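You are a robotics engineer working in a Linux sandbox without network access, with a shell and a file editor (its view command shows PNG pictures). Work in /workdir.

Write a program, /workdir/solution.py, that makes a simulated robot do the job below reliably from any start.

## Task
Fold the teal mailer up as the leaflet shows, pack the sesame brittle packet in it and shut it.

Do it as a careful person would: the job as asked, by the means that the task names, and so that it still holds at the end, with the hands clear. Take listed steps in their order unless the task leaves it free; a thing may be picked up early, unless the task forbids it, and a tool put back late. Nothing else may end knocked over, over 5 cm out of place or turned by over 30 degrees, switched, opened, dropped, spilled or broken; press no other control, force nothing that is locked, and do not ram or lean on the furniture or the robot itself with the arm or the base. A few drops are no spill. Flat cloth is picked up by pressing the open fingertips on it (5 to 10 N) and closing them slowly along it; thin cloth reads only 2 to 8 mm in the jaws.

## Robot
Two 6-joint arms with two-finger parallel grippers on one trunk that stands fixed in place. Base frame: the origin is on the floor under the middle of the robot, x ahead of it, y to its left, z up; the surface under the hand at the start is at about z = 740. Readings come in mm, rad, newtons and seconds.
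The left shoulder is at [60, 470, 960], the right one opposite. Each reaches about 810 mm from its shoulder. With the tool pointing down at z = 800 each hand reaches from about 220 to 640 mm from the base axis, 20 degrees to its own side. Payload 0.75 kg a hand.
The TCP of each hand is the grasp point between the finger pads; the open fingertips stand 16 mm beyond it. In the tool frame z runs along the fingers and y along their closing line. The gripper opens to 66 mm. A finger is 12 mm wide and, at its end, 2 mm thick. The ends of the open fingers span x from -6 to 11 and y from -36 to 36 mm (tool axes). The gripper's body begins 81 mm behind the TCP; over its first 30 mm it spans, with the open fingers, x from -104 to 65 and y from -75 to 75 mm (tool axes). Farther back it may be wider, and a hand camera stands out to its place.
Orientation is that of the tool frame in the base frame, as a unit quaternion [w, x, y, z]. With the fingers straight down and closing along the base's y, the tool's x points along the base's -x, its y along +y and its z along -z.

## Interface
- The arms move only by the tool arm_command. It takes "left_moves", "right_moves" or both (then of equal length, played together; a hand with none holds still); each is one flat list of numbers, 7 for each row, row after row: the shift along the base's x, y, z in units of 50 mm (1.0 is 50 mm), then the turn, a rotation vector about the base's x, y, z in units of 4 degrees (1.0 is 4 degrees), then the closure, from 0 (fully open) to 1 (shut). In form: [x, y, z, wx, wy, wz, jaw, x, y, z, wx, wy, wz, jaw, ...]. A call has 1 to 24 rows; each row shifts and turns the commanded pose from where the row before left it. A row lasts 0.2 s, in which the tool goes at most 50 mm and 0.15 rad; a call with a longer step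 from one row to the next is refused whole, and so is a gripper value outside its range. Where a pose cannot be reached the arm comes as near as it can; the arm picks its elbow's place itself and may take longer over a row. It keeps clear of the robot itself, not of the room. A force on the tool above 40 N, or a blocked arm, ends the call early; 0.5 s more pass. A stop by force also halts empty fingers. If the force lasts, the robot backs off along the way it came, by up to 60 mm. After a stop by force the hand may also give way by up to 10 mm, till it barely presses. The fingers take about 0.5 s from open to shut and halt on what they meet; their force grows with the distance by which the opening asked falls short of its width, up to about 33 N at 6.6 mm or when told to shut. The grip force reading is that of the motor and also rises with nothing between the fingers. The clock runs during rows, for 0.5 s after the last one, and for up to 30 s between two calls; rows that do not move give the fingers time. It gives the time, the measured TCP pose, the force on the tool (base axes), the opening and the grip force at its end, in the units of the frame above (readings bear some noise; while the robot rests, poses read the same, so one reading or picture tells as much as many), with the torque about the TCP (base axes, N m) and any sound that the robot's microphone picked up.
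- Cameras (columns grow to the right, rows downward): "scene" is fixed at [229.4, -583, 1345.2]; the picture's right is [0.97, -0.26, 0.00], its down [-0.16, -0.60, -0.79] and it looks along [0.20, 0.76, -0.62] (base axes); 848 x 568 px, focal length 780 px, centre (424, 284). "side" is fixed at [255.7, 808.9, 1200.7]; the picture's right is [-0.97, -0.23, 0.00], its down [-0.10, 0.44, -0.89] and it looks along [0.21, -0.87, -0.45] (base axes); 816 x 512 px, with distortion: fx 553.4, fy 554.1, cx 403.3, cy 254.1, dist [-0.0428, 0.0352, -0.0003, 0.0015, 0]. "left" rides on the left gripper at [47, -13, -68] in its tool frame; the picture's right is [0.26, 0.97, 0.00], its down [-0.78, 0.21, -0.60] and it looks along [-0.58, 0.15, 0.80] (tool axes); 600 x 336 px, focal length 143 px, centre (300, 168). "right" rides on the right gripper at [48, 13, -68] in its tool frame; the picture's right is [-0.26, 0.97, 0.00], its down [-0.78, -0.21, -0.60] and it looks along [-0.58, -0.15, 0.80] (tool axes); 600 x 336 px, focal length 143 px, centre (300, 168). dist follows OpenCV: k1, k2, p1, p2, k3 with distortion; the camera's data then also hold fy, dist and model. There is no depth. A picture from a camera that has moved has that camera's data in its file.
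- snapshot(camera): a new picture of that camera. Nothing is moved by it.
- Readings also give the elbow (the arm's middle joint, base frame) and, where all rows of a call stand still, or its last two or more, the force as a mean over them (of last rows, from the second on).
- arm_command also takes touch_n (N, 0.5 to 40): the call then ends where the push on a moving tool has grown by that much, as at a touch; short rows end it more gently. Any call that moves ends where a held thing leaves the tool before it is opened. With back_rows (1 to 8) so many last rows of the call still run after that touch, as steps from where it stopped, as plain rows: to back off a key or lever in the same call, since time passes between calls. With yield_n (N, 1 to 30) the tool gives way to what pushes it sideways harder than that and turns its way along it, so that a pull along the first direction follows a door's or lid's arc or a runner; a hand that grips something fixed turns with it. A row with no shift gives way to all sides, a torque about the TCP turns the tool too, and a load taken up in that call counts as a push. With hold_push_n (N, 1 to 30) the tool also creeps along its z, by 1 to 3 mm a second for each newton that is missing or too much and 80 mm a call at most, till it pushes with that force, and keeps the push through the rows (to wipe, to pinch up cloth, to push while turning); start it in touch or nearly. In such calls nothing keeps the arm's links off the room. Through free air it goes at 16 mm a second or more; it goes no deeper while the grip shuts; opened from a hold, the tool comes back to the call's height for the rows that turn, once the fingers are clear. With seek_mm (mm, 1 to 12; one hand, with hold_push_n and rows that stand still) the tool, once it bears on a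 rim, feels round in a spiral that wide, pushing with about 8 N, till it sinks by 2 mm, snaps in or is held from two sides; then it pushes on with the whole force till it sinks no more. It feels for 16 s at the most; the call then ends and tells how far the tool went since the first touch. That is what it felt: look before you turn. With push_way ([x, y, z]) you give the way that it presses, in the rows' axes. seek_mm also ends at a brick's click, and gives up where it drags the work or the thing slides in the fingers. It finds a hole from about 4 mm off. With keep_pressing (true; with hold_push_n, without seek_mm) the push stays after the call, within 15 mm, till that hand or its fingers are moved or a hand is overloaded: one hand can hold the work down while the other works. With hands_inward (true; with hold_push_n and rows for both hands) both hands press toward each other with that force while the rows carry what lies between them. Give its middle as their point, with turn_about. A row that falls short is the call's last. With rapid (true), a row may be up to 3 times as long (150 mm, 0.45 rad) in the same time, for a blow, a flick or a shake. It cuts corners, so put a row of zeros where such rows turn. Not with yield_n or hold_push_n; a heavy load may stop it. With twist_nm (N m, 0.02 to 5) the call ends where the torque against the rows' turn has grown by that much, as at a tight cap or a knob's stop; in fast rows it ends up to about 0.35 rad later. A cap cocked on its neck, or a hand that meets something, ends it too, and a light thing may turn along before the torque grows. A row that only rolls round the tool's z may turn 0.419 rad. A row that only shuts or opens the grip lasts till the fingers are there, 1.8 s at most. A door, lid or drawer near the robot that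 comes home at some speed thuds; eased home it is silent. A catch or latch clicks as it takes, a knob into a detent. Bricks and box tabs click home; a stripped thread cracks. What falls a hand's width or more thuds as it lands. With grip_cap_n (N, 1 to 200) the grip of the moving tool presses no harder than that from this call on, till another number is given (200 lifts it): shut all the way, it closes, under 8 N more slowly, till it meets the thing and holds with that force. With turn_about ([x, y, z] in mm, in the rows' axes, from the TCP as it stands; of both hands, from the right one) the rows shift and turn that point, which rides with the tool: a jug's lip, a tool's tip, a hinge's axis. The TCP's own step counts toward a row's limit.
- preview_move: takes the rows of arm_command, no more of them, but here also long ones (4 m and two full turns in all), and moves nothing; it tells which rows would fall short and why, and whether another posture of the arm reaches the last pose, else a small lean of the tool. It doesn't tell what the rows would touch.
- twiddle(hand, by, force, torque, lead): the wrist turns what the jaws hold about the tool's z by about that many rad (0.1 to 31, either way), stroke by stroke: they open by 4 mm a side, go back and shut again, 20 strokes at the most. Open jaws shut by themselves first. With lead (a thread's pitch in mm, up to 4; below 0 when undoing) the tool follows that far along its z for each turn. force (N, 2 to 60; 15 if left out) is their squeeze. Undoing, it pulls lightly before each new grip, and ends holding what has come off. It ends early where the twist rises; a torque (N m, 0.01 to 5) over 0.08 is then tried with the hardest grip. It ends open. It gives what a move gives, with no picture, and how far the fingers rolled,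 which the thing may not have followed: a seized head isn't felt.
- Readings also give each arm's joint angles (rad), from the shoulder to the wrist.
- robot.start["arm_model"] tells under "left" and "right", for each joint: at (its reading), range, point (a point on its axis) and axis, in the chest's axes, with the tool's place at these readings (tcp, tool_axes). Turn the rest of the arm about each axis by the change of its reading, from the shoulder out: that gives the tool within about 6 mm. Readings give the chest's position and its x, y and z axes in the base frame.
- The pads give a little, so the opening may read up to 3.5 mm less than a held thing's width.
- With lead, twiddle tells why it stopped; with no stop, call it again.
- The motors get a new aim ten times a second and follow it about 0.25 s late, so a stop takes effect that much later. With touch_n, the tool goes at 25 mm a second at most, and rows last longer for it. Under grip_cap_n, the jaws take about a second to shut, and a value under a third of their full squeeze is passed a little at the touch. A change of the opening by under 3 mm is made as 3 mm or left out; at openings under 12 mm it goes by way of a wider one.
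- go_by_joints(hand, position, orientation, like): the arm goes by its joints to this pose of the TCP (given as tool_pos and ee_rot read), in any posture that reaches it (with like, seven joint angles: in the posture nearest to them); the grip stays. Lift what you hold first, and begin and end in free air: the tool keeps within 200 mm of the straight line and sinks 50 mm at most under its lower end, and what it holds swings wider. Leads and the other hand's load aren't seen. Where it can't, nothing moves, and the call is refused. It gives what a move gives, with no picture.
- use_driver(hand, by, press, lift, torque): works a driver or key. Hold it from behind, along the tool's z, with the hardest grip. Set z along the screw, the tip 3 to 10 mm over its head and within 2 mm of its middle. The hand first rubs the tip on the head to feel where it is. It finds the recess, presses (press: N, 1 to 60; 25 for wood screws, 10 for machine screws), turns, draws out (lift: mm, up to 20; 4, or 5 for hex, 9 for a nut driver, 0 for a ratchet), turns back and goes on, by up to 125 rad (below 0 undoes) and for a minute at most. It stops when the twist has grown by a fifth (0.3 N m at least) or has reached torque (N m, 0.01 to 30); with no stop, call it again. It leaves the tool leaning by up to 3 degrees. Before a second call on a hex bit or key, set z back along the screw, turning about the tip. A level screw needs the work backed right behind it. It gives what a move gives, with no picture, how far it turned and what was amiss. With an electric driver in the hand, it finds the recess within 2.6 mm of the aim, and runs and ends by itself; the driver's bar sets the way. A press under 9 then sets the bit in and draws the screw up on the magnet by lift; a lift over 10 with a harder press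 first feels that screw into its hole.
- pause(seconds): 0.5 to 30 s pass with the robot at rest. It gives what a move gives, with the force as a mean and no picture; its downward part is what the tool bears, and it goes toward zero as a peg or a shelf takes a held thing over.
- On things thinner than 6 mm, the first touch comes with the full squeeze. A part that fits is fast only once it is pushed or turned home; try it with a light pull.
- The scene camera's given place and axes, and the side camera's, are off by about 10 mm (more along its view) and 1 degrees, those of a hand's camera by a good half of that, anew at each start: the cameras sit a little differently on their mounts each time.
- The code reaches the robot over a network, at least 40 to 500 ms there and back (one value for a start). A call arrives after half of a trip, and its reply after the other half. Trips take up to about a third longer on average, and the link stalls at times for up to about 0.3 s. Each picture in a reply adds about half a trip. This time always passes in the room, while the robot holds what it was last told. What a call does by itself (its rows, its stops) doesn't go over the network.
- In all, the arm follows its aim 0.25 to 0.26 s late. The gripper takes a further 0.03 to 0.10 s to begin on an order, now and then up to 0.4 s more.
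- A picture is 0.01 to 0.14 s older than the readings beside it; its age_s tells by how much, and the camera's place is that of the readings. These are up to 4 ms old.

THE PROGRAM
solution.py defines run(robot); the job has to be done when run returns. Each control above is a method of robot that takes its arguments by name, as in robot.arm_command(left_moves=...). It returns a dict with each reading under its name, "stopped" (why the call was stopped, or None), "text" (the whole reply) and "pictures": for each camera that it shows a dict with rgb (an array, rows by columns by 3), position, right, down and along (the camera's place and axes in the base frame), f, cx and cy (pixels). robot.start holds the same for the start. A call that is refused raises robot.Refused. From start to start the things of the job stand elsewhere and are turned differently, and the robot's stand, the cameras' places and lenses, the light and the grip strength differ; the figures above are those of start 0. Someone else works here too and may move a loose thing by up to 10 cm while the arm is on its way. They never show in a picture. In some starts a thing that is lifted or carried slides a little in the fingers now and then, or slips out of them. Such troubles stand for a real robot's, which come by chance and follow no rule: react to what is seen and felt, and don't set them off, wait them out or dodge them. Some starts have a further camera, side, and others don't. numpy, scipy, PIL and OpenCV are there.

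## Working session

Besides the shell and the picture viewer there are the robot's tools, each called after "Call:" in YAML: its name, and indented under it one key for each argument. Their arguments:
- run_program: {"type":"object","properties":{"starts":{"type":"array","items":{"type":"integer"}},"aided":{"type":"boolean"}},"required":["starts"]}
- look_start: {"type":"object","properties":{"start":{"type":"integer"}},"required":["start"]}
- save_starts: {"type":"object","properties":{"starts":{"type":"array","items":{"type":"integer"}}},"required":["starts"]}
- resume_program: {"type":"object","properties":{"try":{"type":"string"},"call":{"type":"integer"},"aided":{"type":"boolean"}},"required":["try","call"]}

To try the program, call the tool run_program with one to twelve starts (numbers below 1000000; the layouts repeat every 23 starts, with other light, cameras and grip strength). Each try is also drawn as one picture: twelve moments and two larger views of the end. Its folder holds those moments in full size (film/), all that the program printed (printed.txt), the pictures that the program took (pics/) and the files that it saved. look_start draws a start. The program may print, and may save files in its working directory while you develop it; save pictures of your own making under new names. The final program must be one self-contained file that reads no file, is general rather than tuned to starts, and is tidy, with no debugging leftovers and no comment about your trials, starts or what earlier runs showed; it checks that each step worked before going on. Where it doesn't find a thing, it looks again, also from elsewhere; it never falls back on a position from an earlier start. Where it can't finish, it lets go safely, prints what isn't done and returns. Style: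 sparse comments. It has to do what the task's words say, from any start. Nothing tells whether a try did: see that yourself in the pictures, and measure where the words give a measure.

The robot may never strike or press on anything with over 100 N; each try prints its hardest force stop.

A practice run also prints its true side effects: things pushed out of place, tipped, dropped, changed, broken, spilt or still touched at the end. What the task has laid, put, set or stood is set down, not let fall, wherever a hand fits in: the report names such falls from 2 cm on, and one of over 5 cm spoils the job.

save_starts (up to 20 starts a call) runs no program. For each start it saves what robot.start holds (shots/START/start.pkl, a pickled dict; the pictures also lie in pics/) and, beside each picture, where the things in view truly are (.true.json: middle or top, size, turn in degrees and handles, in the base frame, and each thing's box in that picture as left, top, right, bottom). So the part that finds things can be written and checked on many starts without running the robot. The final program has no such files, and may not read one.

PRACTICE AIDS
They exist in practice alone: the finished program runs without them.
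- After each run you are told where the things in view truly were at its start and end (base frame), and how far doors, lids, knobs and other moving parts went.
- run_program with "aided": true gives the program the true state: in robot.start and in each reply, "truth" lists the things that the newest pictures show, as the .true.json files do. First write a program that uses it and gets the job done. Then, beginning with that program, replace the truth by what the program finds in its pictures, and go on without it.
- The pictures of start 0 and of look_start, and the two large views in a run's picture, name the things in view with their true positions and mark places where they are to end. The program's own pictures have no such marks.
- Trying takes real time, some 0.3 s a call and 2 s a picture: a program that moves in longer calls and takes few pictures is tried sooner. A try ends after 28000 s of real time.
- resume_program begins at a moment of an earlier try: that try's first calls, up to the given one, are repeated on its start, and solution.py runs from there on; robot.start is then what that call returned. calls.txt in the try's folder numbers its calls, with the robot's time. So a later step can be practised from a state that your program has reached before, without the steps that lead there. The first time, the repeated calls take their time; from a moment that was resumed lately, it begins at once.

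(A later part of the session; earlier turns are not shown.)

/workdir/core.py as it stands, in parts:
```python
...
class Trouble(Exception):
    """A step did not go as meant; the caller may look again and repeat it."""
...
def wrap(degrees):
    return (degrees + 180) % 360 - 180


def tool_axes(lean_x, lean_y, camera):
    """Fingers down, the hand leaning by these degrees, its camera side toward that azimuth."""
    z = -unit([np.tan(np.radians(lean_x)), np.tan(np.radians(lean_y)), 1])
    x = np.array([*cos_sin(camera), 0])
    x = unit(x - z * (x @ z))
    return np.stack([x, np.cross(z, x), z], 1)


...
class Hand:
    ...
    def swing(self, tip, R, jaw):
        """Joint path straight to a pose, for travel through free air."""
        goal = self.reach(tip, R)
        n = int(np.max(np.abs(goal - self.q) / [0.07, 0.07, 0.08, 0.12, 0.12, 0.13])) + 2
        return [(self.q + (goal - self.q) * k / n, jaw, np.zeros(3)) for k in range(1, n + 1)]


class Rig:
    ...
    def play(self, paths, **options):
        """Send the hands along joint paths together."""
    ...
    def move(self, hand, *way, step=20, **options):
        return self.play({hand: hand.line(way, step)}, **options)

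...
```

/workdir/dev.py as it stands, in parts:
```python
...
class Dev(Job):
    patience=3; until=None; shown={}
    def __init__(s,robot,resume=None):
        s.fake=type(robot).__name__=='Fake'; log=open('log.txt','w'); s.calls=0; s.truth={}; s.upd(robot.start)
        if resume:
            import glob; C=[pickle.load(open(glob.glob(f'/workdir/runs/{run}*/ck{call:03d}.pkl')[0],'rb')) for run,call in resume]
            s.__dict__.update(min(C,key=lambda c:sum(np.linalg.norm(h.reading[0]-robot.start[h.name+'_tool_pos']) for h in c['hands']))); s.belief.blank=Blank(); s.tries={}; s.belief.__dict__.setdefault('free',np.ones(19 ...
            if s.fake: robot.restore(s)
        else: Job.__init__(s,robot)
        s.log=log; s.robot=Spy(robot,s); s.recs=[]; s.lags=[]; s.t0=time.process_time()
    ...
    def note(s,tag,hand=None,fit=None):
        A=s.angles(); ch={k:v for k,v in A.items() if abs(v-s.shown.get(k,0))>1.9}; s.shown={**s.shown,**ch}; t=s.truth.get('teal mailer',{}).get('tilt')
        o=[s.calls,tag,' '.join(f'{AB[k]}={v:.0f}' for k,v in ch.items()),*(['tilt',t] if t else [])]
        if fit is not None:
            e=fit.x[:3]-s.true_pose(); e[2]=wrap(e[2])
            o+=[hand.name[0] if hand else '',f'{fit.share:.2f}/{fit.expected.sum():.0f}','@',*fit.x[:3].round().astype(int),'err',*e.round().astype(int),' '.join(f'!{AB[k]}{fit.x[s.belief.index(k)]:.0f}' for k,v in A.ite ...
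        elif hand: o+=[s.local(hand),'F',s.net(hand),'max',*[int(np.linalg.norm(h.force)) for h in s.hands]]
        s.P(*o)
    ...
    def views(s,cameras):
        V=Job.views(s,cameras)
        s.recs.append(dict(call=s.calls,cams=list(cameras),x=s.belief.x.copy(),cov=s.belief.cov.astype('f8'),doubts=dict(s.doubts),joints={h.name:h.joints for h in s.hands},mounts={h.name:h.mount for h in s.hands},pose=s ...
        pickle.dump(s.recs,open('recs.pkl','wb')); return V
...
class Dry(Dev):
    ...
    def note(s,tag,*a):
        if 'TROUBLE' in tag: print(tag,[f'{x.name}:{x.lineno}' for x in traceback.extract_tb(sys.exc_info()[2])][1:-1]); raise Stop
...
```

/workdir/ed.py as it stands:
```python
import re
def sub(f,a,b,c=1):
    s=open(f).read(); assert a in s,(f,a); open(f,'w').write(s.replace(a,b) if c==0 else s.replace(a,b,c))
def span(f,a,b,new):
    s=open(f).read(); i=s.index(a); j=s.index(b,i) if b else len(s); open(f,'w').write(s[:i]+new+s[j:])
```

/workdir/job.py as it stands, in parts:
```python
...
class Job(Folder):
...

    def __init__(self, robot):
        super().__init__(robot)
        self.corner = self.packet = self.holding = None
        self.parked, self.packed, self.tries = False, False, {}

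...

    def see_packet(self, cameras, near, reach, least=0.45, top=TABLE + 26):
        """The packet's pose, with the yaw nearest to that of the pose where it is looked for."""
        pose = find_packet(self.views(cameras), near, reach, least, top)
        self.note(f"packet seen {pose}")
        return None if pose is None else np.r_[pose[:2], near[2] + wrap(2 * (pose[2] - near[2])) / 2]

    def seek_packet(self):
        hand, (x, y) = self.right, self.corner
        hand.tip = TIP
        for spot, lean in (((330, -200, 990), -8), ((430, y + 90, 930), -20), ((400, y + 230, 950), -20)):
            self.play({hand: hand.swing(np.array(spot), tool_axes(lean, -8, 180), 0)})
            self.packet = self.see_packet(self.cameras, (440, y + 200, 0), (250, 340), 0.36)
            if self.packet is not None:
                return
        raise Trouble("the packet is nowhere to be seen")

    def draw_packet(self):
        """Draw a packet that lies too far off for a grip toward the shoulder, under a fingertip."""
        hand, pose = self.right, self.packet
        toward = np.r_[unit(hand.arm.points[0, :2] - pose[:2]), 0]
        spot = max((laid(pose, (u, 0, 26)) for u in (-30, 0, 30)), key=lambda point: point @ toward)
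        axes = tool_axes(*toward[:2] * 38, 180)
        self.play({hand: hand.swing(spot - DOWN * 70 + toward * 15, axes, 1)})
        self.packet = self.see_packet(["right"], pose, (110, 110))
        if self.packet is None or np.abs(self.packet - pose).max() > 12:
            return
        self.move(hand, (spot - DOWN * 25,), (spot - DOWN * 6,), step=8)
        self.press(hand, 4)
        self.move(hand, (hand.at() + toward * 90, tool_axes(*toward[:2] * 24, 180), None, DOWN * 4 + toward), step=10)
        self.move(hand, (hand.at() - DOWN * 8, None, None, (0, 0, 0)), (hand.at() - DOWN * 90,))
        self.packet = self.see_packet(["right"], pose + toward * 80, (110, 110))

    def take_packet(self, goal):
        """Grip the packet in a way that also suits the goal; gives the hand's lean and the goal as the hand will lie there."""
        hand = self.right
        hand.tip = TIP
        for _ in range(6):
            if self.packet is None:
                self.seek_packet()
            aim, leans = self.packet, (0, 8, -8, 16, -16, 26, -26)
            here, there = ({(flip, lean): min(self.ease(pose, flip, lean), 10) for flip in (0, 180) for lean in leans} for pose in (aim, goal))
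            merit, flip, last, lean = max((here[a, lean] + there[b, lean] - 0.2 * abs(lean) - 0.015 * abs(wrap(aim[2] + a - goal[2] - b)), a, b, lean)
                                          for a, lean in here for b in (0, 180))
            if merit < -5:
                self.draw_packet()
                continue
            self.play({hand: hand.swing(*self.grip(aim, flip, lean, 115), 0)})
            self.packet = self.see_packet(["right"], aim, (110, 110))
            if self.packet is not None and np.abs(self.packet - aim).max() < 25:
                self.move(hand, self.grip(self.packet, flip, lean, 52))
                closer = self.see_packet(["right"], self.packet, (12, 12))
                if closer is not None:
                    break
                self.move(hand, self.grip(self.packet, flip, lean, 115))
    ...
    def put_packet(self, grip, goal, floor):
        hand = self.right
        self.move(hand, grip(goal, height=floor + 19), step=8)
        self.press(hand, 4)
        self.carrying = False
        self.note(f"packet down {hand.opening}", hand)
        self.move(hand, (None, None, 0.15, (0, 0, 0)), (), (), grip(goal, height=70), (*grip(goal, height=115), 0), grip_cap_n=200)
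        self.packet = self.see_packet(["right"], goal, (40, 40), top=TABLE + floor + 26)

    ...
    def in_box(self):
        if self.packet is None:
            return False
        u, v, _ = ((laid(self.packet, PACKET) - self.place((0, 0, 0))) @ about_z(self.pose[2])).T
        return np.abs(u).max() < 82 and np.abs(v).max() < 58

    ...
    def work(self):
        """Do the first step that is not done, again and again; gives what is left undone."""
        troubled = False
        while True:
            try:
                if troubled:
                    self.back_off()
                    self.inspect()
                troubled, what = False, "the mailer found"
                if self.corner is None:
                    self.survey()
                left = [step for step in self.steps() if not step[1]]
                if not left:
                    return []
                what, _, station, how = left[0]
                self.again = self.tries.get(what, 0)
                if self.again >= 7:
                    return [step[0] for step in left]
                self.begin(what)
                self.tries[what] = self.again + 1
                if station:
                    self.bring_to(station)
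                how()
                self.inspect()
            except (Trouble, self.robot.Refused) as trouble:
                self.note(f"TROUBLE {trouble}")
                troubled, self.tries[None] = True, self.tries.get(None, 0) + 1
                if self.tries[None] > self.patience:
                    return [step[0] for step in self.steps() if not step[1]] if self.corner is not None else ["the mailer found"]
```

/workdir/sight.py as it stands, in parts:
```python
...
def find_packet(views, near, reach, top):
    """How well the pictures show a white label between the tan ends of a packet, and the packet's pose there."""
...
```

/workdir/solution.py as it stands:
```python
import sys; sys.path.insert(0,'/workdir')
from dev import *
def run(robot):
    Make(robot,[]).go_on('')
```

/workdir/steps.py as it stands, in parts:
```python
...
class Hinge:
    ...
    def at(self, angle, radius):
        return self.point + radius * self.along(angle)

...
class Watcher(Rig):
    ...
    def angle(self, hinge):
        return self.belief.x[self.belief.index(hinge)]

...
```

```bash
cd /workdir && python3 - <<'E'
from ed import *
sub('job.py','''    def see_packet(self, cameras, near, reach, least=0.45, top=TABLE + 26):
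        """The packet's pose, with the yaw nearest to that of the pose where it is looked for."""
        pose = find_packet(self.views(cameras), near, reach, least, top)
        self.note(f"packet seen {pose}")
        return None if pose is None else np.r_[pose[:2], near[2] + wrap(2 * (pose[2] - near[2])) / 2]
''','''    def see_packet(self, cameras, near, reach, least=0.52, floor=0):
        """The packet's pose, with the yaw nearest to that of the pose where it is looked for, or None."""
        score, pose = find_packet(self.views(cameras), near, reach, TABLE + floor + 26)
        self.note(f"packet seen {pose} {score:.2f}")
        return np.r_[pose[:2], near[2] + wrap(2 * (pose[2] - near[2])) / 2] if score > least else None
''')
sub('job.py','''        for spot, lean in (((330, -200, 990), -8), ((430, y + 90, 930), -20), ((400, y + 230, 950), -20)):
            self.play({hand: hand.swing(np.array(spot), tool_axes(lean, -8, 180), 0)})
            self.packet = self.see_packet(self.cameras, (440, y + 200, 0), (250, 340), 0.36)
''','''        for spot, lean, least in (((330, -200, 990), -8, 0.7), ((430, y + 90, 950), -20, 0.66), ((400, y + 230, 970), -20, 0.62),
                                  ((370, y + 40, 950), -8, 0.55)):
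            self.play({hand: hand.swing(np.array(spot), tool_axes(lean, -8, 180), 0)})
            self.packet = self.see_packet(self.cameras, (x + 240, y + 180, 0), (220, 270), least)
''')
sub('job.py','''    def draw_packet(self):
        """Draw a packet that lies too far off for a grip toward the shoulder, under a fingertip."""
        hand, pose = self.right, self.packet
''','''    def draw_packet(self, pose):
        """Draw a packet that lies too far off for a grip toward the shoulder, under a fingertip."""
        hand = self.right
''')
sub('job.py','hand.swing(spot - DOWN * 70 + toward * 15, axes, 1)','hand.swing(spot - DOWN * 70 + toward * 15, axes, 0)')
sub('job.py','self.move(hand, (spot - DOWN * 25,), (spot - DOWN * 6,), step=8)','self.move(hand, (spot - DOWN * 25, None, 1), (spot - DOWN * 6,), step=8)')
sub('job.py','(hand.at() - DOWN * 90,))\n        self.packet = self.see_packet(["right"], pose + toward * 80','(hand.at() - DOWN * 90, None, 0), ())\n        self.packet = self.see_packet(["right"], pose + toward * 80')
sub('job.py','''            aim, leans = self.packet, (0, 8, -8, 16, -16, 26, -26)
''','''            if self.in_box():
                raise Trouble("the packet lies in the box already")
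            aim, self.packet, leans = self.packet, None, (0, 8, -8, 16, -16, 26, -26)
''')
sub('job.py','''            if merit < -5:
                self.draw_packet()
''','''            if merit < -5 and np.linalg.norm(aim[:2] - hand.arm.points[0, :2]) > 540:
                self.draw_packet(aim)
''')
sub('job.py','top=TABLE + floor + 26)','floor=floor)')
sub('job.py','''        if self.packet is None:
            return False
''','''        if self.packet is None or self.angle("front") < 60:
            return False
''')
sub('job.py','''    def __init__(self, robot):
        super().__init__(robot)
        self.corner''','''    TRIES, TROUBLES = 7, 14

    def __init__(self, robot):
        super().__init__(robot)
        self.corner''')
sub('job.py','self.again >= 7','self.again >= self.TRIES')
sub('job.py','> self.patience','> self.TROUBLES')
sub('dev.py','patience=3;','TROUBLES=5;')
sub('dev.py','most=5','most=6')
E
./sol "" && ./dd 9 22 15 2>&1 | tail -8 | cut -c1-200; grep -n "packet" dry.py | cut -c1-200
```

```text
9 (237, -160) dry ok 315
   
22 (187, -110) dry ok 311
   fold_ear:343 Lq5=15 | fold_ear:347 Lq5=14 | lock_side:406 Lq5=17 | lock_side:408 Lq5=17 | raise_side:370 Rcyl=10 | slip_under:212 Rcyl=10 | slip_under:214 Rcyl=10 | raise_side:382 hands=8 | raise_s
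15 (287, -160) dry ok 311
   
```

Call:
run_program:
  starts: [239,252,232,233,237,240,241,242,244,246,247,248]
  aided: true

```text
start 239: the program ran to its end; ended at 994 s after 507 calls; force stops 0; side effects: none; picture: runs/066_start239/film.png
truly, at the start (base frame, mm): teal mailer middle [422.0, 189.0, 741.0], turned -93.0 degrees; sesame brittle packet middle [542.0, 5.0, 753.0], turned 164.0 degrees; teal mailer inside top [426.0, 189.0, 743.0], turned -93.0 degrees; teal mailer left inner wall middle [432.0, 360.0, 742.0], turned to -0.0 degrees (shut 90.0, open 0.0); teal mailer left wall top middle [431.0, 331.0, 742.0], turned to -0.0 degrees (shut 90.0, open 0.0); teal mailer left outer wall middle [429.0, 301.0, 742.0], turned to -0.0 degrees (shut 90.0, open 0.0); holder bar middle [435.0, 471.0, 750.0], turned -180.0 degrees; teal mailer left front ear middle [349.0, 299.0, 742.0], turned to -0.0 degrees (shut 90.0, open 0.0); teal mailer left back ear middle [508.0, 290.0, 741.0], turned to 0.0 degrees (shut 90.0, open 0.0); cartridge stopper middle [375.0, -635.0, 771.0], turned 90.0 degrees; holder bar middle [435.0, 523.0, 750.0], turned -180.0 degrees; spout stand middle [375.0, -675.0, 753.0], turned -90.0 degrees; teal mailer front wall middle [342.0, 193.0, 742.0], turned to 0.0 degrees (shut 90.0, open 0.0); teal mailer left lid wing middle [588.0, 273.0, 741.0], turned to 0.0 degrees (shut 90.0, open 0.0); teal mailer back wall middle [503.0, 184.0, 741.0], turned to -0.0 degrees (shut 90.0, open 0.0); water filter base middle [504.0, -490.0, 769.0], turned -90.0 degrees
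truly, at the end (base frame, mm): teal mailer middle [374.0, -36.0, 741.0], turned -17.0 degrees; teal mailer inside top [375.0, -33.0, 743.0], turned -17.0 degrees; teal mailer lid middle [374.0, -36.0, 792.0], turned to 91.5 degrees (shut 90.0, open 0.0); teal mailer front wall middle [358.0, -88.0, 768.0], turned to 89.4 degrees (shut 90.0, open 0.0); teal mailer tuck flap middle [359.0, -85.0, 767.0], turned to 88.0 degrees (shut 90.0, open 0.0); teal mailer right wall top middle [453.0, -61.0, 795.0], turned to 82.0 degrees (shut 90.0, open 0.0); teal mailer left wall top middle [295.0, -12.0, 795.0], turned to 80.6 degrees (shut 90.0, open 0.0); teal mailer back wall middle [390.0, 15.0, 768.0], turned to 91.0 degrees (shut 90.0, open 0.0); teal mailer left lid wing middle [304.0, -14.0, 773.0], turned to 92.1 degrees (shut 90.0, open 0.0); teal mailer right inner wall middle [449.0, -60.0, 769.0], turned to 97.2 degrees (shut 90.0, open 0.0); teal mailer left front ear middle [286.0, -41.0, 767.0], turned to 89.5 degrees (shut 90.0, open 0.0); teal mailer right outer wall middle [456.0, -62.0, 768.0], turned to 89.5 degrees (shut 90.0, open 0.0); teal mailer left inner wall middle [299.0, -13.0, 770.0], turned to 98.5 degrees (shut 90.0, open 0.0); teal mailer left outer wall middle [292.0, -11.0, 768.0], turned to 89.5 degrees (shut 90.0, open 0.0); filter lever middle [336.0, -260.0, 749.0], turned -120.0 degrees; carbon cartridge middle [445.0, -265.0, 776.0], turned 90.0 degrees
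truly, parts that move: teal mailer left inner wall turns from 90 (shut) to 0 (open) degrees: -0 at the start, -0 to 108.9 on the way, 98.5 at the end; teal mailer left wall top turns from 90 (shut) to 0 (open) degrees: -0 at the start, -0 to 88.7 on the way, 80.6 at the end; teal mailer left outer wall turns from 90 (shut) to 0 (open) degrees: -0 at the start, -0.1 to 90.6 on the way, 89.5 at the end; teal mailer left front ear turns from 90 (shut) to 0 (open) degrees: -0 at the start, -11.1 to 155.7 on the way, 89.5 at the end; teal mailer left back ear turns from 90 (shut) to 0 (open) degrees: 0 at the start, -33.8 to 156.5 on the way, 89.5 at the end; teal mailer front wall turns from 90 (shut) to 0 (open) degrees: 0 at the start, 0 to 140 on the way, 89.4 at the end; teal mailer left lid wing turns from 90 (shut) to 0 (open) degrees: 0 at the start, 0 to 158.5 on the way, 92.1 at the end; teal mailer back wall turns from 90 (shut) to 0 (open) degrees: -0 at the start, -0.6 to 149.5 on the way, 91 at the end

start 252: the program ran to its end; ended at 928 s after 502 calls; force stops 0; side effects: none; picture: runs/066_start252/film.png
truly, at the start (base frame, mm): teal mailer middle [309.0, 197.0, 741.0], turned -66.0 degrees; sesame brittle packet middle [512.0, 37.0, 753.0], turned 0.0 degrees; teal mailer inside top [313.0, 198.0, 743.0], turned -66.0 degrees; cartridge stopper middle [325.0, -585.0, 771.0], turned 90.0 degrees; spout stand middle [325.0, -625.0, 753.0], turned -90.0 degrees; water filter base middle [454.0, -440.0, 769.0], turned -90.0 degrees; teal mailer left lid wing middle [417.0, 348.0, 741.0], turned to 0.0 degrees (shut 90.0, open 0.0); upper tier middle [475.0, -850.0, 756.0], turned -180.0 degrees; holder bar middle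 [385.0, 521.0, 750.0], turned -180.0 degrees; teal mailer left back ear middle [338.0, 326.0, 741.0], turned to 0.0 degrees (shut 90.0, open 0.0); divider middle [315.0, -879.0, 770.0], turned -180.0 degrees; leaflet middle [704.0, -440.0, 873.0], turned -90.0 degrees; teal mailer tuck flap middle [523.0, 293.0, 741.0], turned to -0.0 degrees (shut 90.0, open 0.0); teal mailer lid middle [454.0, 262.0, 741.0], turned to -0.0 degrees (shut 90.0, open 0.0); holder bar middle [385.0, 573.0, 750.0], turned -180.0 degrees; rubber seal middle [325.0, -300.0, 746.0], turned 90.0 degrees
truly, at the end (base frame, mm): teal mailer middle [366.0, -6.0, 741.0], turned -14.0 degrees; teal mailer inside top [367.0, -2.0, 743.0], turned -14.0 degrees; teal mailer lid middle [366.0, -6.0, 792.0], turned to 91.5 degrees (shut 90.0, open 0.0); teal mailer front wall middle [353.0, -59.0, 768.0], turned to 89.4 degrees (shut 90.0, open 0.0); teal mailer tuck flap middle [354.0, -56.0, 767.0], turned to 88.0 degrees (shut 90.0, open 0.0); teal mailer right wall top middle [447.0, -26.0, 795.0], turned to 82.4 degrees (shut 90.0, open 0.0); teal mailer left wall top middle [286.0, 14.0, 795.0], turned to 82.1 degrees (shut 90.0, open 0.0); teal mailer right inner wall middle [443.0, -25.0, 769.0], turned to 96.8 degrees (shut 90.0, open 0.0); teal mailer back wall middle [379.0, 46.0, 768.0], turned to 91.0 degrees (shut 90.0, open 0.0); teal mailer left lid wing middle [295.0, 12.0, 773.0], turned to 92.2 degrees (shut 90.0, open 0.0); teal mailer left front ear middle [279.0, -16.0, 767.0], turned to 89.5 degrees (shut 90.0, open 0.0); teal mailer right outer wall middle [450.0, -27.0, 768.0], turned to 89.5 degrees (shut 90.0, open 0.0); teal mailer left inner wall middle [290.0, 13.0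, 769.0], turned to 97.0 degrees (shut 90.0, open 0.0); teal mailer left outer wall middle [283.0, 15.0, 768.0], turned to 89.5 degrees (shut 90.0, open 0.0); carbon cartridge middle [395.0, -215.0, 776.0], turned 90.0 degrees; filter lever middle [286.0, -210.0, 749.0], turned -120.0 degrees
truly, parts that move: teal mailer left lid wing turns from 90 (shut) to 0 (open) degrees: 0 at the start, 0 to 158.8 on the way, 92.2 at the end; teal mailer left back ear turns from 90 (shut) to 0 (open) degrees: 0 at the start, -70.7 to 156.7 on the way, 89.5 at the end; teal mailer tuck flap turns from 90 (shut) to 0 (open) degrees: -0 at the start, -4.3 to 122.9 on the way, 88 at the end; teal mailer lid turns from 90 (shut) to 0 (open) degrees: -0 at the start, -75.1 to 91.5 on the way, 91.5 at the end; teal mailer back wall turns from 90 (shut) to 0 (open) degrees: -0 at the start, -0.7 to 160 on the way, 91 at the end; teal mailer left outer wall turns from 90 (shut) to 0 (open) degrees: -0 at the start, -0 to 90.5 on the way, 89.5 at the end; teal mailer left wall top turns from 90 (shut) to 0 (open) degrees: 0 at the start, -0.1 to 99.4 on the way, 82.1 at the end; teal mailer left inner wall turns from 90 (shut) to 0 (open) degrees: 0 at the start, -0.1 to 110 on the way, 97 at the end

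start 232: the program ran to its end; ended at 810 s after 483 calls; force stops 0; side effects: none; picture: runs/066_start232/film.png
truly, at the start (base frame, mm): teal mailer middle [410.0, 189.0, 741.0], turned 6.0 degrees; sesame brittle packet middle [400.0, -60.0, 753.0], turned -159.0 degrees; teal mailer inside top [409.0, 193.0, 743.0], turned 6.0 degrees; teal mailer left lid wing middle [300.0, 339.0, 741.0], turned to 0.0 degrees (shut 90.0, open 0.0); teal mailer lid middle [393.0, 347.0, 741.0], turned to -0.0 degrees (shut 90.0, open 0.0); teal mailer left back ear middle [296.0, 257.0, 741.0], turned to 0.0 degrees (shut 90.0, open 0.0); teal mailer back wall middle [401.0, 269.0, 741.0], turned to -0.0 degrees (shut 90.0, open 0.0); teal mailer tuck flap middle [385.0, 422.0, 741.0], turned to -0.0 degrees (shut 90.0, open 0.0); teal mailer left front ear middle [312.0, 99.0, 741.0], turned to -0.0 degrees (shut 90.0, open 0.0); teal mailer front wall middle [418.0, 109.0, 741.0], turned to 0.0 degrees (shut 90.0, open 0.0); teal mailer right lid wing middle [486.0, 358.0, 741.0], turned to 0.0 degrees (shut 90.0, open 0.0); holder bar middle [435.0, 471.0, 750.0], turned -180.0 degrees; teal mailer left outer wall middle [298.0, 177.0, 741.0], turned to -0.0 degrees (shut 90.0, open 0.0); teal mailer left wall top middle [268.0, 174.0, 741.0], turned to -0.0 degrees (shut 90.0, open 0.0); teal mailer right back ear middle [507.0, 278.0, 741.0], turned to 0.0 degrees (shut 90.0, open 0.0); teal mailer left inner wall middle [239.0, 171.0, 741.0], turned to -0.0 degrees (shut 90.0, open 0.0)
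truly, at the end (base frame, mm): teal mailer middle [364.0, -28.0, 741.0], turned -9.0 degrees; teal mailer inside top [365.0, -24.0, 743.0], turned -9.0 degrees; teal mailer lid middle [365.0, -27.0, 792.0], turned to 91.5 degrees (shut 90.0, open 0.0); teal mailer front wall middle [356.0, -81.0, 768.0], turned to 89.4 degrees (shut 90.0, open 0.0); teal mailer tuck flap middle [356.0, -78.0, 767.0], turned to 88.0 degrees (shut 90.0, open 0.0); teal mailer right wall top middle [446.0, -41.0, 795.0], turned to 81.4 degrees (shut 90.0, open 0.0); teal mailer left wall top middle [283.0, -14.0, 795.0], turned to 82.3 degrees (shut 90.0, open 0.0); teal mailer back wall middle [373.0, 25.0, 768.0], turned to 91.0 degrees (shut 90.0, open 0.0); teal mailer left lid wing middle [292.0, -15.0, 773.0], turned to 92.2 degrees (shut 90.0, open 0.0); teal mailer left front ear middle [278.0, -45.0, 767.0], turned to 89.5 degrees (shut 90.0, open 0.0); teal mailer right inner wall middle [442.0, -41.0, 770.0], turned to 97.7 degrees (shut 90.0, open 0.0); teal mailer left inner wall middle [287.0, -15.0, 769.0], turned to 96.9 degrees (shut 90.0, open 0.0); teal mailer right outer wall middle [449.0, -42.0, 768.0], turned to 89.5 degrees (shut 90.0, open 0.0); teal mailer left outer wall middle [280.0, -14.0, 768.0], turned to 89.5 degrees (shut 90.0, open 0.0); filter lever middle [336.0, -259.0, 749.0], turned -120.0 degrees; carbon cartridge middle [445.0, -265.0, 776.0], turned 90.0 degrees
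truly, parts that move: teal mailer left lid wing turns from 90 (shut) to 0 (open) degrees: 0 at the start, 0 to 159.4 on the way, 92.2 at the end; teal mailer lid turns from 90 (shut) to 0 (open) degrees: -0 at the start, -77.8 to 91.5 on the way, 91.5 at the end; teal mailer left back ear turns from 90 (shut) to 0 (open) degrees: 0 at the start, -53.1 to 151.4 on the way, 89.5 at the end; teal mailer back wall turns from 90 (shut) to 0 (open) degrees: -0 at the start, -0.6 to 154.7 on the way, 91 at the end; teal mailer tuck flap turns from 90 (shut) to 0 (open) degrees: -0 at the start, -4.1 to 124.6 on the way, 88 at the end; teal mailer left front ear turns from 90 (shut) to 0 (open) degrees: -0 at the start, -8.6 to 155.4 on the way, 89.5 at the end; teal mailer front wall turns from 90 (shut) to 0 (open) degrees: 0 at the start, 0 to 138.8 on the way, 89.4 at the end; teal mailer right lid wing turns from 90 (shut) to 0 (open) degrees: 0 at the start, 0 to 158.9 on the way, 92 at the end

start 233: the program ran to its end; ended at 789 s after 494 calls; force stops 0; side effects: none; picture: runs/066_start233/film.png
truly, at the start (base frame, mm): teal mailer middle [388.0, 162.0, 741.0], turned -66.0 degrees; sesame brittle packet middle [413.0, -142.0, 753.0], turned 4.0 degrees; teal mailer inside top [392.0, 164.0, 743.0], turned -66.0 degrees; teal mailer left outer wall middle [343.0, 265.0, 741.0], turned to -0.0 degrees (shut 90.0, open 0.0); teal mailer left wall top middle [331.0, 293.0, 741.0], turned to 0.0 degrees (shut 90.0, open 0.0); teal mailer left front ear middle [273.0, 228.0, 741.0], turned to -0.0 degrees (shut 90.0, open 0.0); teal mailer left back ear middle [418.0, 291.0, 741.0], turned to 0.0 degrees (shut 90.0, open 0.0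); teal mailer left inner wall middle [320.0, 320.0, 741.0], turned to 0.0 degrees (shut 90.0, open 0.0); teal mailer right front ear middle [358.0, 34.0, 741.0], turned to -0.0 degrees (shut 90.0, open 0.0); teal mailer front wall middle [315.0, 130.0, 741.0], turned to 0.0 degrees (shut 90.0, open 0.0); teal mailer back wall middle [462.0, 195.0, 741.0], turned to -0.0 degrees (shut 90.0, open 0.0); teal mailer left lid wing middle [498.0, 312.0, 741.0], turned to 0.0 degrees (shut 90.0, open 0.0); teal mailer right inner wall middle [457.0, 5.0, 741.0], turned to 0.0 degrees (shut 90.0, open 0.0); teal mailer right wall top middle [445.0, 32.0, 741.0], turned to 0.0 degrees (shut 90.0, open 0.0); teal mailer lid middle [534.0, 226.0, 741.0], turned to -0.0 degrees (shut 90.0, open 0.0); teal mailer right outer wall middle [433.0, 59.0, 741.0], turned to -0.0 degrees (shut 90.0, open 0.0)
truly, at the end (base frame, mm): teal mailer middle [371.0, -20.0, 741.0], turned -16.0 degrees; teal mailer inside top [372.0, -17.0, 743.0], turned -16.0 degrees; teal mailer lid middle [371.0, -20.0, 792.0], turned to 91.5 degrees (shut 90.0, open 0.0); teal mailer front wall middle [356.0, -73.0, 768.0], turned to 89.4 degrees (shut 90.0, open 0.0); teal mailer tuck flap middle [357.0, -70.0, 767.0], turned to 88.0 degrees (shut 90.0, open 0.0); teal mailer right wall top middle [451.0, -43.0, 795.0], turned to 82.4 degrees (shut 90.0, open 0.0); teal mailer left wall top middle [291.0, 2.0, 795.0], turned to 81.5 degrees (shut 90.0, open 0.0); teal mailer right lid wing middle [443.0, -40.0, 773.0], turned to 90.9 degrees (shut 90.0, open 0.0); teal mailer back wall middle [385.0, 31.0, 768.0], turned to 91.0 degrees (shut 90.0, open 0.0); teal mailer left lid wing middle [300.0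, 0.0, 773.0], turned to 90.6 degrees (shut 90.0, open 0.0); teal mailer right inner wall middle [447.0, -42.0, 769.0], turned to 96.8 degrees (shut 90.0, open 0.0); teal mailer left front ear middle [283.0, -28.0, 767.0], turned to 89.5 degrees (shut 90.0, open 0.0); teal mailer left inner wall middle [295.0, 1.0, 769.0], turned to 97.6 degrees (shut 90.0, open 0.0); teal mailer right outer wall middle [454.0, -43.0, 768.0], turned to 89.5 degrees (shut 90.0, open 0.0); teal mailer left outer wall middle [288.0, 3.0, 768.0], turned to 89.5 degrees (shut 90.0, open 0.0); filter lever middle [336.0, -310.0, 749.0], turned -120.0 degrees
truly, parts that move: teal mailer left outer wall turns from 90 (shut) to 0 (open) degrees: -0 at the start, -0 to 90.5 on the way, 89.5 at the end; teal mailer left wall top turns from 90 (shut) to 0 (open) degrees: 0 at the start, 0 to 98.9 on the way, 81.5 at the end; teal mailer left front ear turns from 90 (shut) to 0 (open) degrees: -0 at the start, -12 to 156.1 on the way, 89.5 at the end; teal mailer left back ear turns from 90 (shut) to 0 (open) degrees: 0 at the start, -61.8 to 152.9 on the way, 89.5 at the end; teal mailer left inner wall turns from 90 (shut) to 0 (open) degrees: 0 at the start, 0 to 109.1 on the way, 97.6 at the end; teal mailer right front ear turns from 90 (shut) to 0 (open) degrees: -0 at the start, -12 to 158.1 on the way, 89.5 at the end; teal mailer front wall turns from 90 (shut) to 0 (open) degrees: 0 at the start, 0 to 140.5 on the way, 89.4 at the end; teal mailer back wall turns from 90 (shut) to 0 (open) degrees: -0 at the start, -0.5 to 157.3 on the way, 91 at the end

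start 237: the program ran to its end; ended at 887 s after 491 calls; force stops 0; side effects: none; picture: runs/066_start237/film.png
truly, at the start (base frame, mm): teal mailer middle [390.0, 191.0, 741.0], turned -28.0 degrees; sesame brittle packet middle [411.0, -64.0, 753.0], turned 131.0 degrees; teal mailer inside top [392.0, 195.0, 743.0], turned -28.0 degrees; teal mailer left back ear middle [333.0, 311.0, 741.0], turned to 0.0 degrees (shut 90.0, open 0.0); teal mailer left outer wall middle [290.0, 244.0, 741.0], turned to -0.0 degrees (shut 90.0, open 0.0); teal mailer left lid wing middle [381.0, 377.0, 741.0], turned to 0.0 degrees (shut 90.0, open 0.0); teal mailer left wall top middle [264.0, 258.0, 741.0], turned to -0.0 degrees (shut 90.0, open 0.0); teal mailer left inner wall middle [238.0, 271.0, 741.0], turned to -0.0 degrees (shut 90.0, open 0.0); teal mailer back wall middle [427.0, 263.0, 741.0], turned to -0.0 degrees (shut 90.0, open 0.0); teal mailer right front ear middle [447.0, 72.0, 741.0], turned to -0.0 degrees (shut 90.0, open 0.0); teal mailer lid middle [464.0, 333.0, 741.0], turned to -0.0 degrees (shut 90.0, open 0.0); teal mailer front wall middle [353.0, 120.0, 741.0], turned to 0.0 degrees (shut 90.0, open 0.0); teal mailer left front ear middle [259.0, 171.0, 741.0], turned to -0.0 degrees (shut 90.0, open 0.0); holder bar middle [435.0, 471.0, 750.0], turned -180.0 degrees; teal mailer tuck flap middle [499.0, 399.0, 741.0], turned to -0.0 degrees (shut 90.0, open 0.0); carbon cartridge middle [445.0, -265.0, 776.0], turned 90.0 degrees
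truly, at the end (base frame, mm): teal mailer middle [366.0, -20.0, 741.0], turned -16.0 degrees; teal mailer inside top [367.0, -16.0, 743.0], turned -16.0 degrees; teal mailer lid middle [366.0, -20.0, 792.0], turned to 91.5 degrees (shut 90.0, open 0.0); teal mailer front wall middle [351.0, -73.0, 768.0], turned to 89.4 degrees (shut 90.0, open 0.0); teal mailer tuck flap middle [352.0, -70.0, 767.0], turned to 88.0 degrees (shut 90.0, open 0.0); teal mailer right wall top middle [445.0, -42.0, 795.0], turned to 81.7 degrees (shut 90.0, open 0.0); teal mailer left wall top middle [286.0, 2.0, 795.0], turned to 83.5 degrees (shut 90.0, open 0.0); teal mailer right lid wing middle [437.0, -40.0, 773.0], turned to 92.2 degrees (shut 90.0, open 0.0); teal mailer back wall middle [380.0, 31.0, 768.0], turned to 91.0 degrees (shut 90.0, open 0.0); teal mailer right front ear middle [437.0, -72.0, 767.0], turned to 89.5 degrees (shut 90.0, open 0.0); teal mailer left lid wing middle [295.0, 0.0, 773.0], turned to 91.8 degrees (shut 90.0, open 0.0); teal mailer left front ear middle [278.0, -28.0, 767.0], turned to 89.5 degrees (shut 90.0, open 0.0); teal mailer right inner wall middle [442.0, -41.0, 769.0], turned to 97.4 degrees (shut 90.0, open 0.0); teal mailer left inner wall middle [290.0, 1.0, 769.0], turned to 95.7 degrees (shut 90.0, open 0.0); teal mailer right outer wall middle [449.0, -43.0, 768.0], turned to 89.5 degrees (shut 90.0, open 0.0); teal mailer left outer wall middle [283.0, 3.0, 768.0], turned to 89.5 degrees (shut 90.0, open 0.0)
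truly, parts that move: teal mailer left back ear turns from 90 (shut) to 0 (open) degrees: 0 at the start, -70.8 to 150.5 on the way, 89.5 at the end; teal mailer left outer wall turns from 90 (shut) to 0 (open) degrees: -0 at the start, -0 to 90.5 on the way, 89.5 at the end; teal mailer left lid wing turns from 90 (shut) to 0 (open) degrees: 0 at the start, 0 to 158.4 on the way, 91.8 at the end; teal mailer left wall top turns from 90 (shut) to 0 (open) degrees: -0 at the start, -0.1 to 99.3 on the way, 83.5 at the end; teal mailer left inner wall turns from 90 (shut) to 0 (open) degrees: -0 at the start, -0.1 to 105.4 on the way, 95.7 at the end; teal mailer back wall turns from 90 (shut) to 0 (open) degrees: -0 at the start, -0.2 to 160 on the way, 91 at the end; teal mailer right front ear turns from 90 (shut) to 0 (open) degrees: -0 at the start, -8.2 to 154.4 on the way, 89.5 at the end; teal mailer lid turns from 90 (shut) to 0 (open) degrees: -0 at the start, -78 to 91.5 on the way, 91.5 at the end

start 240: the program ran to its end; ended at 795 s after 480 calls; force stops 0; side effects: none; picture: runs/066_start240/film.png
truly, at the start (base frame, mm): teal mailer middle [290.0, 134.0, 741.0], turned -70.0 degrees; sesame brittle packet middle [488.0, -62.0, 753.0], turned -145.0 degrees; teal mailer inside top [294.0, 135.0, 743.0], turned -70.0 degrees; teal mailer left back ear middle [329.0, 261.0, 741.0], turned to 0.0 degrees (shut 90.0, open 0.0); teal mailer back wall middle [366.0, 161.0, 741.0], turned to -0.0 degrees (shut 90.0, open 0.0); teal mailer left lid wing middle [409.0, 277.0, 741.0], turned to 0.0 degrees (shut 90.0, open 0.0); teal mailer left outer wall middle [252.0, 240.0, 741.0], turned to -0.0 degrees (shut 90.0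, open 0.0); teal mailer lid middle [440.0, 188.0, 741.0], turned to -0.0 degrees (shut 90.0, open 0.0); teal mailer right inner wall middle [349.0, -27.0, 741.0], turned to 0.0 degrees (shut 90.0, open 0.0); teal mailer right wall top middle [339.0, 0.0, 741.0], turned to 0.0 degrees (shut 90.0, open 0.0); teal mailer left wall top middle [242.0, 268.0, 741.0], turned to 0.0 degrees (shut 90.0, open 0.0); teal mailer right outer wall middle [329.0, 28.0, 741.0], turned to -0.0 degrees (shut 90.0, open 0.0); teal mailer left inner wall middle [232.0, 295.0, 741.0], turned to 0.0 degrees (shut 90.0, open 0.0); teal mailer right front ear middle [252.0, 7.0, 741.0], turned to -0.0 degrees (shut 90.0, open 0.0); teal mailer right back ear middle [401.0, 61.0, 741.0], turned to 0.0 degrees (shut 90.0, open 0.0); teal mailer tuck flap middle [511.0, 214.0, 741.0], turned to -0.0 degrees (shut 90.0, open 0.0)
truly, at the end (base frame, mm): teal mailer middle [369.0, -32.0, 741.0], turned -16.0 degrees; teal mailer inside top [370.0, -28.0, 743.0], turned -16.0 degrees; teal mailer lid middle [369.0, -31.0, 792.0], turned to 91.5 degrees (shut 90.0, open 0.0); teal mailer front wall middle [354.0, -84.0, 768.0], turned to 89.4 degrees (shut 90.0, open 0.0); teal mailer tuck flap middle [354.0, -81.0, 767.0], turned to 88.0 degrees (shut 90.0, open 0.0); teal mailer right wall top middle [448.0, -55.0, 795.0], turned to 83.7 degrees (shut 90.0, open 0.0); teal mailer left wall top middle [289.0, -9.0, 795.0], turned to 82.7 degrees (shut 90.0, open 0.0); teal mailer right lid wing middle [440.0, -52.0, 773.0], turned to 91.4 degrees (shut 90.0, open 0.0); teal mailer left lid wing middle [298.0, -11.0, 773.0], turned to 92.4 degrees (shut 90.0, open 0.0); teal mailer back wall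 middle [384.0, 19.0, 768.0], turned to 91.0 degrees (shut 90.0, open 0.0); teal mailer right inner wall middle [444.0, -54.0, 769.0], turned to 95.5 degrees (shut 90.0, open 0.0); teal mailer left front ear middle [281.0, -38.0, 767.0], turned to 89.5 degrees (shut 90.0, open 0.0); teal mailer right outer wall middle [451.0, -56.0, 768.0], turned to 89.5 degrees (shut 90.0, open 0.0); teal mailer left inner wall middle [293.0, -10.0, 769.0], turned to 96.5 degrees (shut 90.0, open 0.0); teal mailer left outer wall middle [286.0, -8.0, 768.0], turned to 89.5 degrees (shut 90.0, open 0.0); carbon cartridge middle [395.0, -265.0, 776.0], turned 90.0 degrees
truly, parts that move: teal mailer left back ear turns from 90 (shut) to 0 (open) degrees: 0 at the start, -66 to 153.8 on the way, 89.5 at the end; teal mailer back wall turns from 90 (shut) to 0 (open) degrees: -0 at the start, -0.6 to 158.6 on the way, 91 at the end; teal mailer left lid wing turns from 90 (shut) to 0 (open) degrees: 0 at the start, 0 to 159.9 on the way, 92.4 at the end; teal mailer left outer wall turns from 90 (shut) to 0 (open) degrees: -0 at the start, -0.3 to 90.5 on the way, 89.5 at the end; teal mailer lid turns from 90 (shut) to 0 (open) degrees: -0 at the start, -75.3 to 91.5 on the way, 91.5 at the end; teal mailer right inner wall turns from 90 (shut) to 0 (open) degrees: 0 at the start, 0 to 107.4 on the way, 95.5 at the end; teal mailer right wall top turns from 90 (shut) to 0 (open) degrees: 0 at the start, 0 to 99.4 on the way, 83.7 at the end; teal mailer left wall top turns from 90 (shut) to 0 (open) degrees: 0 at the start, -0.1 to 99.2 on the way, 82.7 at the end

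start 241: the program ran to its end; ended at 859 s after 505 calls; force stops 0; side effects: none; picture: runs/066_start241/film.png
truly, at the start (base frame, mm): teal mailer middle [288.0, 121.0, 741.0], turned -67.0 degrees; sesame brittle packet middle [472.0, -86.0, 753.0], turned -111.0 degrees; teal mailer inside top [292.0, 122.0, 743.0], turned -67.0 degrees; teal mailer left back ear middle [320.0, 249.0, 741.0], turned to 0.0 degrees (shut 90.0, open 0.0); teal mailer left lid wing middle [399.0, 270.0, 741.0], turned to 0.0 degrees (shut 90.0, open 0.0); teal mailer back wall middle [362.0, 152.0, 741.0], turned to -0.0 degrees (shut 90.0, open 0.0); teal mailer lid middle [435.0, 183.0, 741.0], turned to -0.0 degrees (shut 90.0, open 0.0); teal mailer left outer wall middle [244.0, 224.0, 741.0], turned to -0.0 degrees (shut 90.0, open 0.0); teal mailer left wall top middle [232.0, 252.0, 741.0], turned to 0.0 degrees (shut 90.0, open 0.0); teal mailer left inner wall middle [221.0, 279.0, 741.0], turned to 0.0 degrees (shut 90.0, open 0.0); teal mailer tuck flap middle [504.0, 212.0, 741.0], turned to -0.0 degrees (shut 90.0, open 0.0); teal mailer right front ear middle [256.0, -8.0, 741.0], turned to -0.0 degrees (shut 90.0, open 0.0); teal mailer right inner wall middle [355.0, -37.0, 741.0], turned to 0.0 degrees (shut 90.0, open 0.0); teal mailer right wall top middle [344.0, -10.0, 741.0], turned to 0.0 degrees (shut 90.0, open 0.0); teal mailer right outer wall middle [332.0, 17.0, 741.0], turned to -0.0 degrees (shut 90.0, open 0.0); teal mailer right lid wing middle [472.0, 97.0, 741.0], turned to 0.0 degrees (shut 90.0, open 0.0)
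truly, at the end (base frame, mm): teal mailer middle [370.0, -25.0, 741.0], turned -14.0 degrees; teal mailer inside top [371.0, -21.0, 743.0], turned -14.0 degrees; teal mailer lid middle [370.0, -25.0, 792.0], turned to 91.5 degrees (shut 90.0, open 0.0); teal mailer front wall middle [357.0, -78.0, 768.0], turned to 89.4 degrees (shut 90.0, open 0.0); teal mailer tuck flap middle [358.0, -75.0, 767.0], turned to 88.0 degrees (shut 90.0, open 0.0); teal mailer left wall top middle [290.0, -6.0, 795.0], turned to 81.1 degrees (shut 90.0, open 0.0); teal mailer right wall top middle [451.0, -45.0, 795.0], turned to 82.1 degrees (shut 90.0, open 0.0); teal mailer left lid wing middle [298.0, -7.0, 773.0], turned to 90.2 degrees (shut 90.0, open 0.0); teal mailer left front ear middle [283.0, -36.0, 767.0], turned to 89.5 degrees (shut 90.0, open 0.0); teal mailer back wall middle [383.0, 27.0, 768.0], turned to 91.0 degrees (shut 90.0, open 0.0); teal mailer left inner wall middle [294.0, -7.0, 770.0], turned to 98.0 degrees (shut 90.0, open 0.0); teal mailer right inner wall middle [447.0, -44.0, 769.0], turned to 97.1 degrees (shut 90.0, open 0.0); teal mailer left outer wall middle [287.0, -5.0, 768.0], turned to 89.5 degrees (shut 90.0, open 0.0); teal mailer right outer wall middle [454.0, -46.0, 768.0], turned to 89.5 degrees (shut 90.0, open 0.0); carbon cartridge middle [395.0, -315.0, 776.0], turned 90.0 degrees; filter lever middle [286.0, -310.0, 749.0], turned -120.0 degrees
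truly, parts that move: teal mailer left back ear turns from 90 (shut) to 0 (open) degrees: 0 at the start, -45.6 to 150.8 on the way, 89.5 at the end; teal mailer left lid wing turns from 90 (shut) to 0 (open) degrees: 0 at the start, 0 to 155.9 on the way, 90.2 at the end; teal mailer back wall turns from 90 (shut) to 0 (open) degrees: -0 at the start, -0.7 to 152.5 on the way, 91 at the end; teal mailer lid turns from 90 (shut) to 0 (open) degrees: -0 at the start, -75.6 to 91.5 on the way, 91.5 at the end; teal mailer left outer wall turns from 90 (shut) to 0 (open) degrees: -0 at the start, -0 to 90.5 on the way, 89.5 at the end; teal mailer left wall top turns from 90 (shut) to 0 (open) degrees: 0 at the start, 0 to 93.4 on the way, 81.1 at the end; teal mailer left inner wall turns from 90 (shut) to 0 (open) degrees: 0 at the start, 0 to 105.3 on the way, 98 at the end; teal mailer tuck flap turns from 90 (shut) to 0 (open) degrees: -0 at the start, -4 to 121 on the way, 88 at the end

start 242: the program ran to its end; ended at 1017 s after 583 calls; force stops 1, the hardest at 40 N; side effects: none; picture: runs/066_start242/film.png
truly, at the start (base frame, mm): teal mailer middle [452.0, 176.0, 741.0], turned 150.0 degrees; sesame brittle packet middle [508.0, -90.0, 753.0], turned -131.0 degrees; teal mailer inside top [450.0, 172.0, 743.0], turned 150.0 degrees; teal mailer tuck flap middle [335.0, -28.0, 741.0], turned to -0.0 degrees (shut 90.0, open 0.0); carbon cartridge middle [445.0, -215.0, 776.0], turned 90.0 degrees; teal mailer lid middle [373.0, 37.0, 741.0], turned to -0.0 degrees (shut 90.0, open 0.0); filter lever middle [336.0, -209.0, 749.0], turned -120.0 degrees; teal mailer left lid wing middle [453.0, -10.0, 741.0], turned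 to 0.0 degrees (shut 90.0, open 0.0); teal mailer right lid wing middle [291.0, 83.0, 741.0], turned to 0.0 degrees (shut 90.0, open 0.0); teal mailer back wall middle [412.0, 106.0, 741.0], turned to -0.0 degrees (shut 90.0, open 0.0); teal mailer right front ear middle [399.0, 297.0, 741.0], turned to -0.0 degrees (shut 90.0, open 0.0); teal mailer left back ear middle [504.0, 54.0, 741.0], turned to 0.0 degrees (shut 90.0, open 0.0); rubber seal middle [375.0, -300.0, 746.0], turned 90.0 degrees; holder bar middle [435.0, 521.0, 750.0], turned -180.0 degrees; teal mailer front wall middle [491.0, 245.0, 741.0], turned to 0.0 degrees (shut 90.0, open 0.0); pleated sleeve middle [555.0, -250.0, 782.0], turned 90.0 degrees
truly, at the end (base frame, mm): teal mailer middle [365.0, -1.0, 741.0], turned -15.0 degrees; teal mailer inside top [366.0, 3.0, 743.0], turned -15.0 degrees; teal mailer lid middle [365.0, -1.0, 792.0], turned to 91.5 degrees (shut 90.0, open 0.0); teal mailer front wall middle [351.0, -54.0, 768.0], turned to 89.4 degrees (shut 90.0, open 0.0); teal mailer tuck flap middle [352.0, -51.0, 767.0], turned to 88.0 degrees (shut 90.0, open 0.0); teal mailer right wall top middle [445.0, -23.0, 795.0], turned to 83.7 degrees (shut 90.0, open 0.0); teal mailer left wall top middle [286.0, 21.0, 795.0], turned to 81.2 degrees (shut 90.0, open 0.0); teal mailer right lid wing middle [436.0, -20.0, 773.0], turned to 92.9 degrees (shut 90.0, open 0.0); teal mailer back wall middle [380.0, 50.0, 768.0], turned to 91.0 degrees (shut 90.0, open 0.0); teal mailer left lid wing middle [294.0, 19.0, 773.0], turned to 90.6 degrees (shut 90.0, open 0.0); teal mailer right inner wall middle [441.0, -22.0, 769.0], turned to 95.5 degrees (shut 90.0, open 0.0); teal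 mailer left front ear middle [277.0, -9.0, 767.0], turned to 89.5 degrees (shut 90.0, open 0.0); teal mailer left inner wall middle [289.0, 20.0, 770.0], turned to 97.9 degrees (shut 90.0, open 0.0); teal mailer right outer wall middle [448.0, -24.0, 768.0], turned to 89.5 degrees (shut 90.0, open 0.0); teal mailer left outer wall middle [282.0, 22.0, 768.0], turned to 89.5 degrees (shut 90.0, open 0.0); filter lever middle [336.0, -209.0, 749.0], turned -120.0 degrees
truly, parts that move: teal mailer tuck flap turns from 90 (shut) to 0 (open) degrees: -0 at the start, -4.1 to 122.6 on the way, 88 at the end; teal mailer lid turns from 90 (shut) to 0 (open) degrees: -0 at the start, -74.5 to 91.5 on the way, 91.5 at the end; teal mailer left lid wing turns from 90 (shut) to 0 (open) degrees: 0 at the start, 0 to 159.8 on the way, 90.6 at the end; teal mailer right lid wing turns from 90 (shut) to 0 (open) degrees: 0 at the start, 0 to 160.5 on the way, 92.9 at the end; teal mailer back wall turns from 90 (shut) to 0 (open) degrees: -0 at the start, -0.2 to 154.2 on the way, 91 at the end; teal mailer right front ear turns from 90 (shut) to 0 (open) degrees: -0 at the start, -7.6 to 154.9 on the way, 89.5 at the end; teal mailer left back ear turns from 90 (shut) to 0 (open) degrees: 0 at the start, -51.7 to 156.8 on the way, 89.5 at the end; teal mailer front wall turns from 90 (shut) to 0 (open) degrees: 0 at the start, 0 to 138.4 on the way, 89.4 at the end

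start 244: the program ran to its end; ended at 787 s after 467 calls; force stops 0; side effects: none; picture: runs/066_start244/film.png
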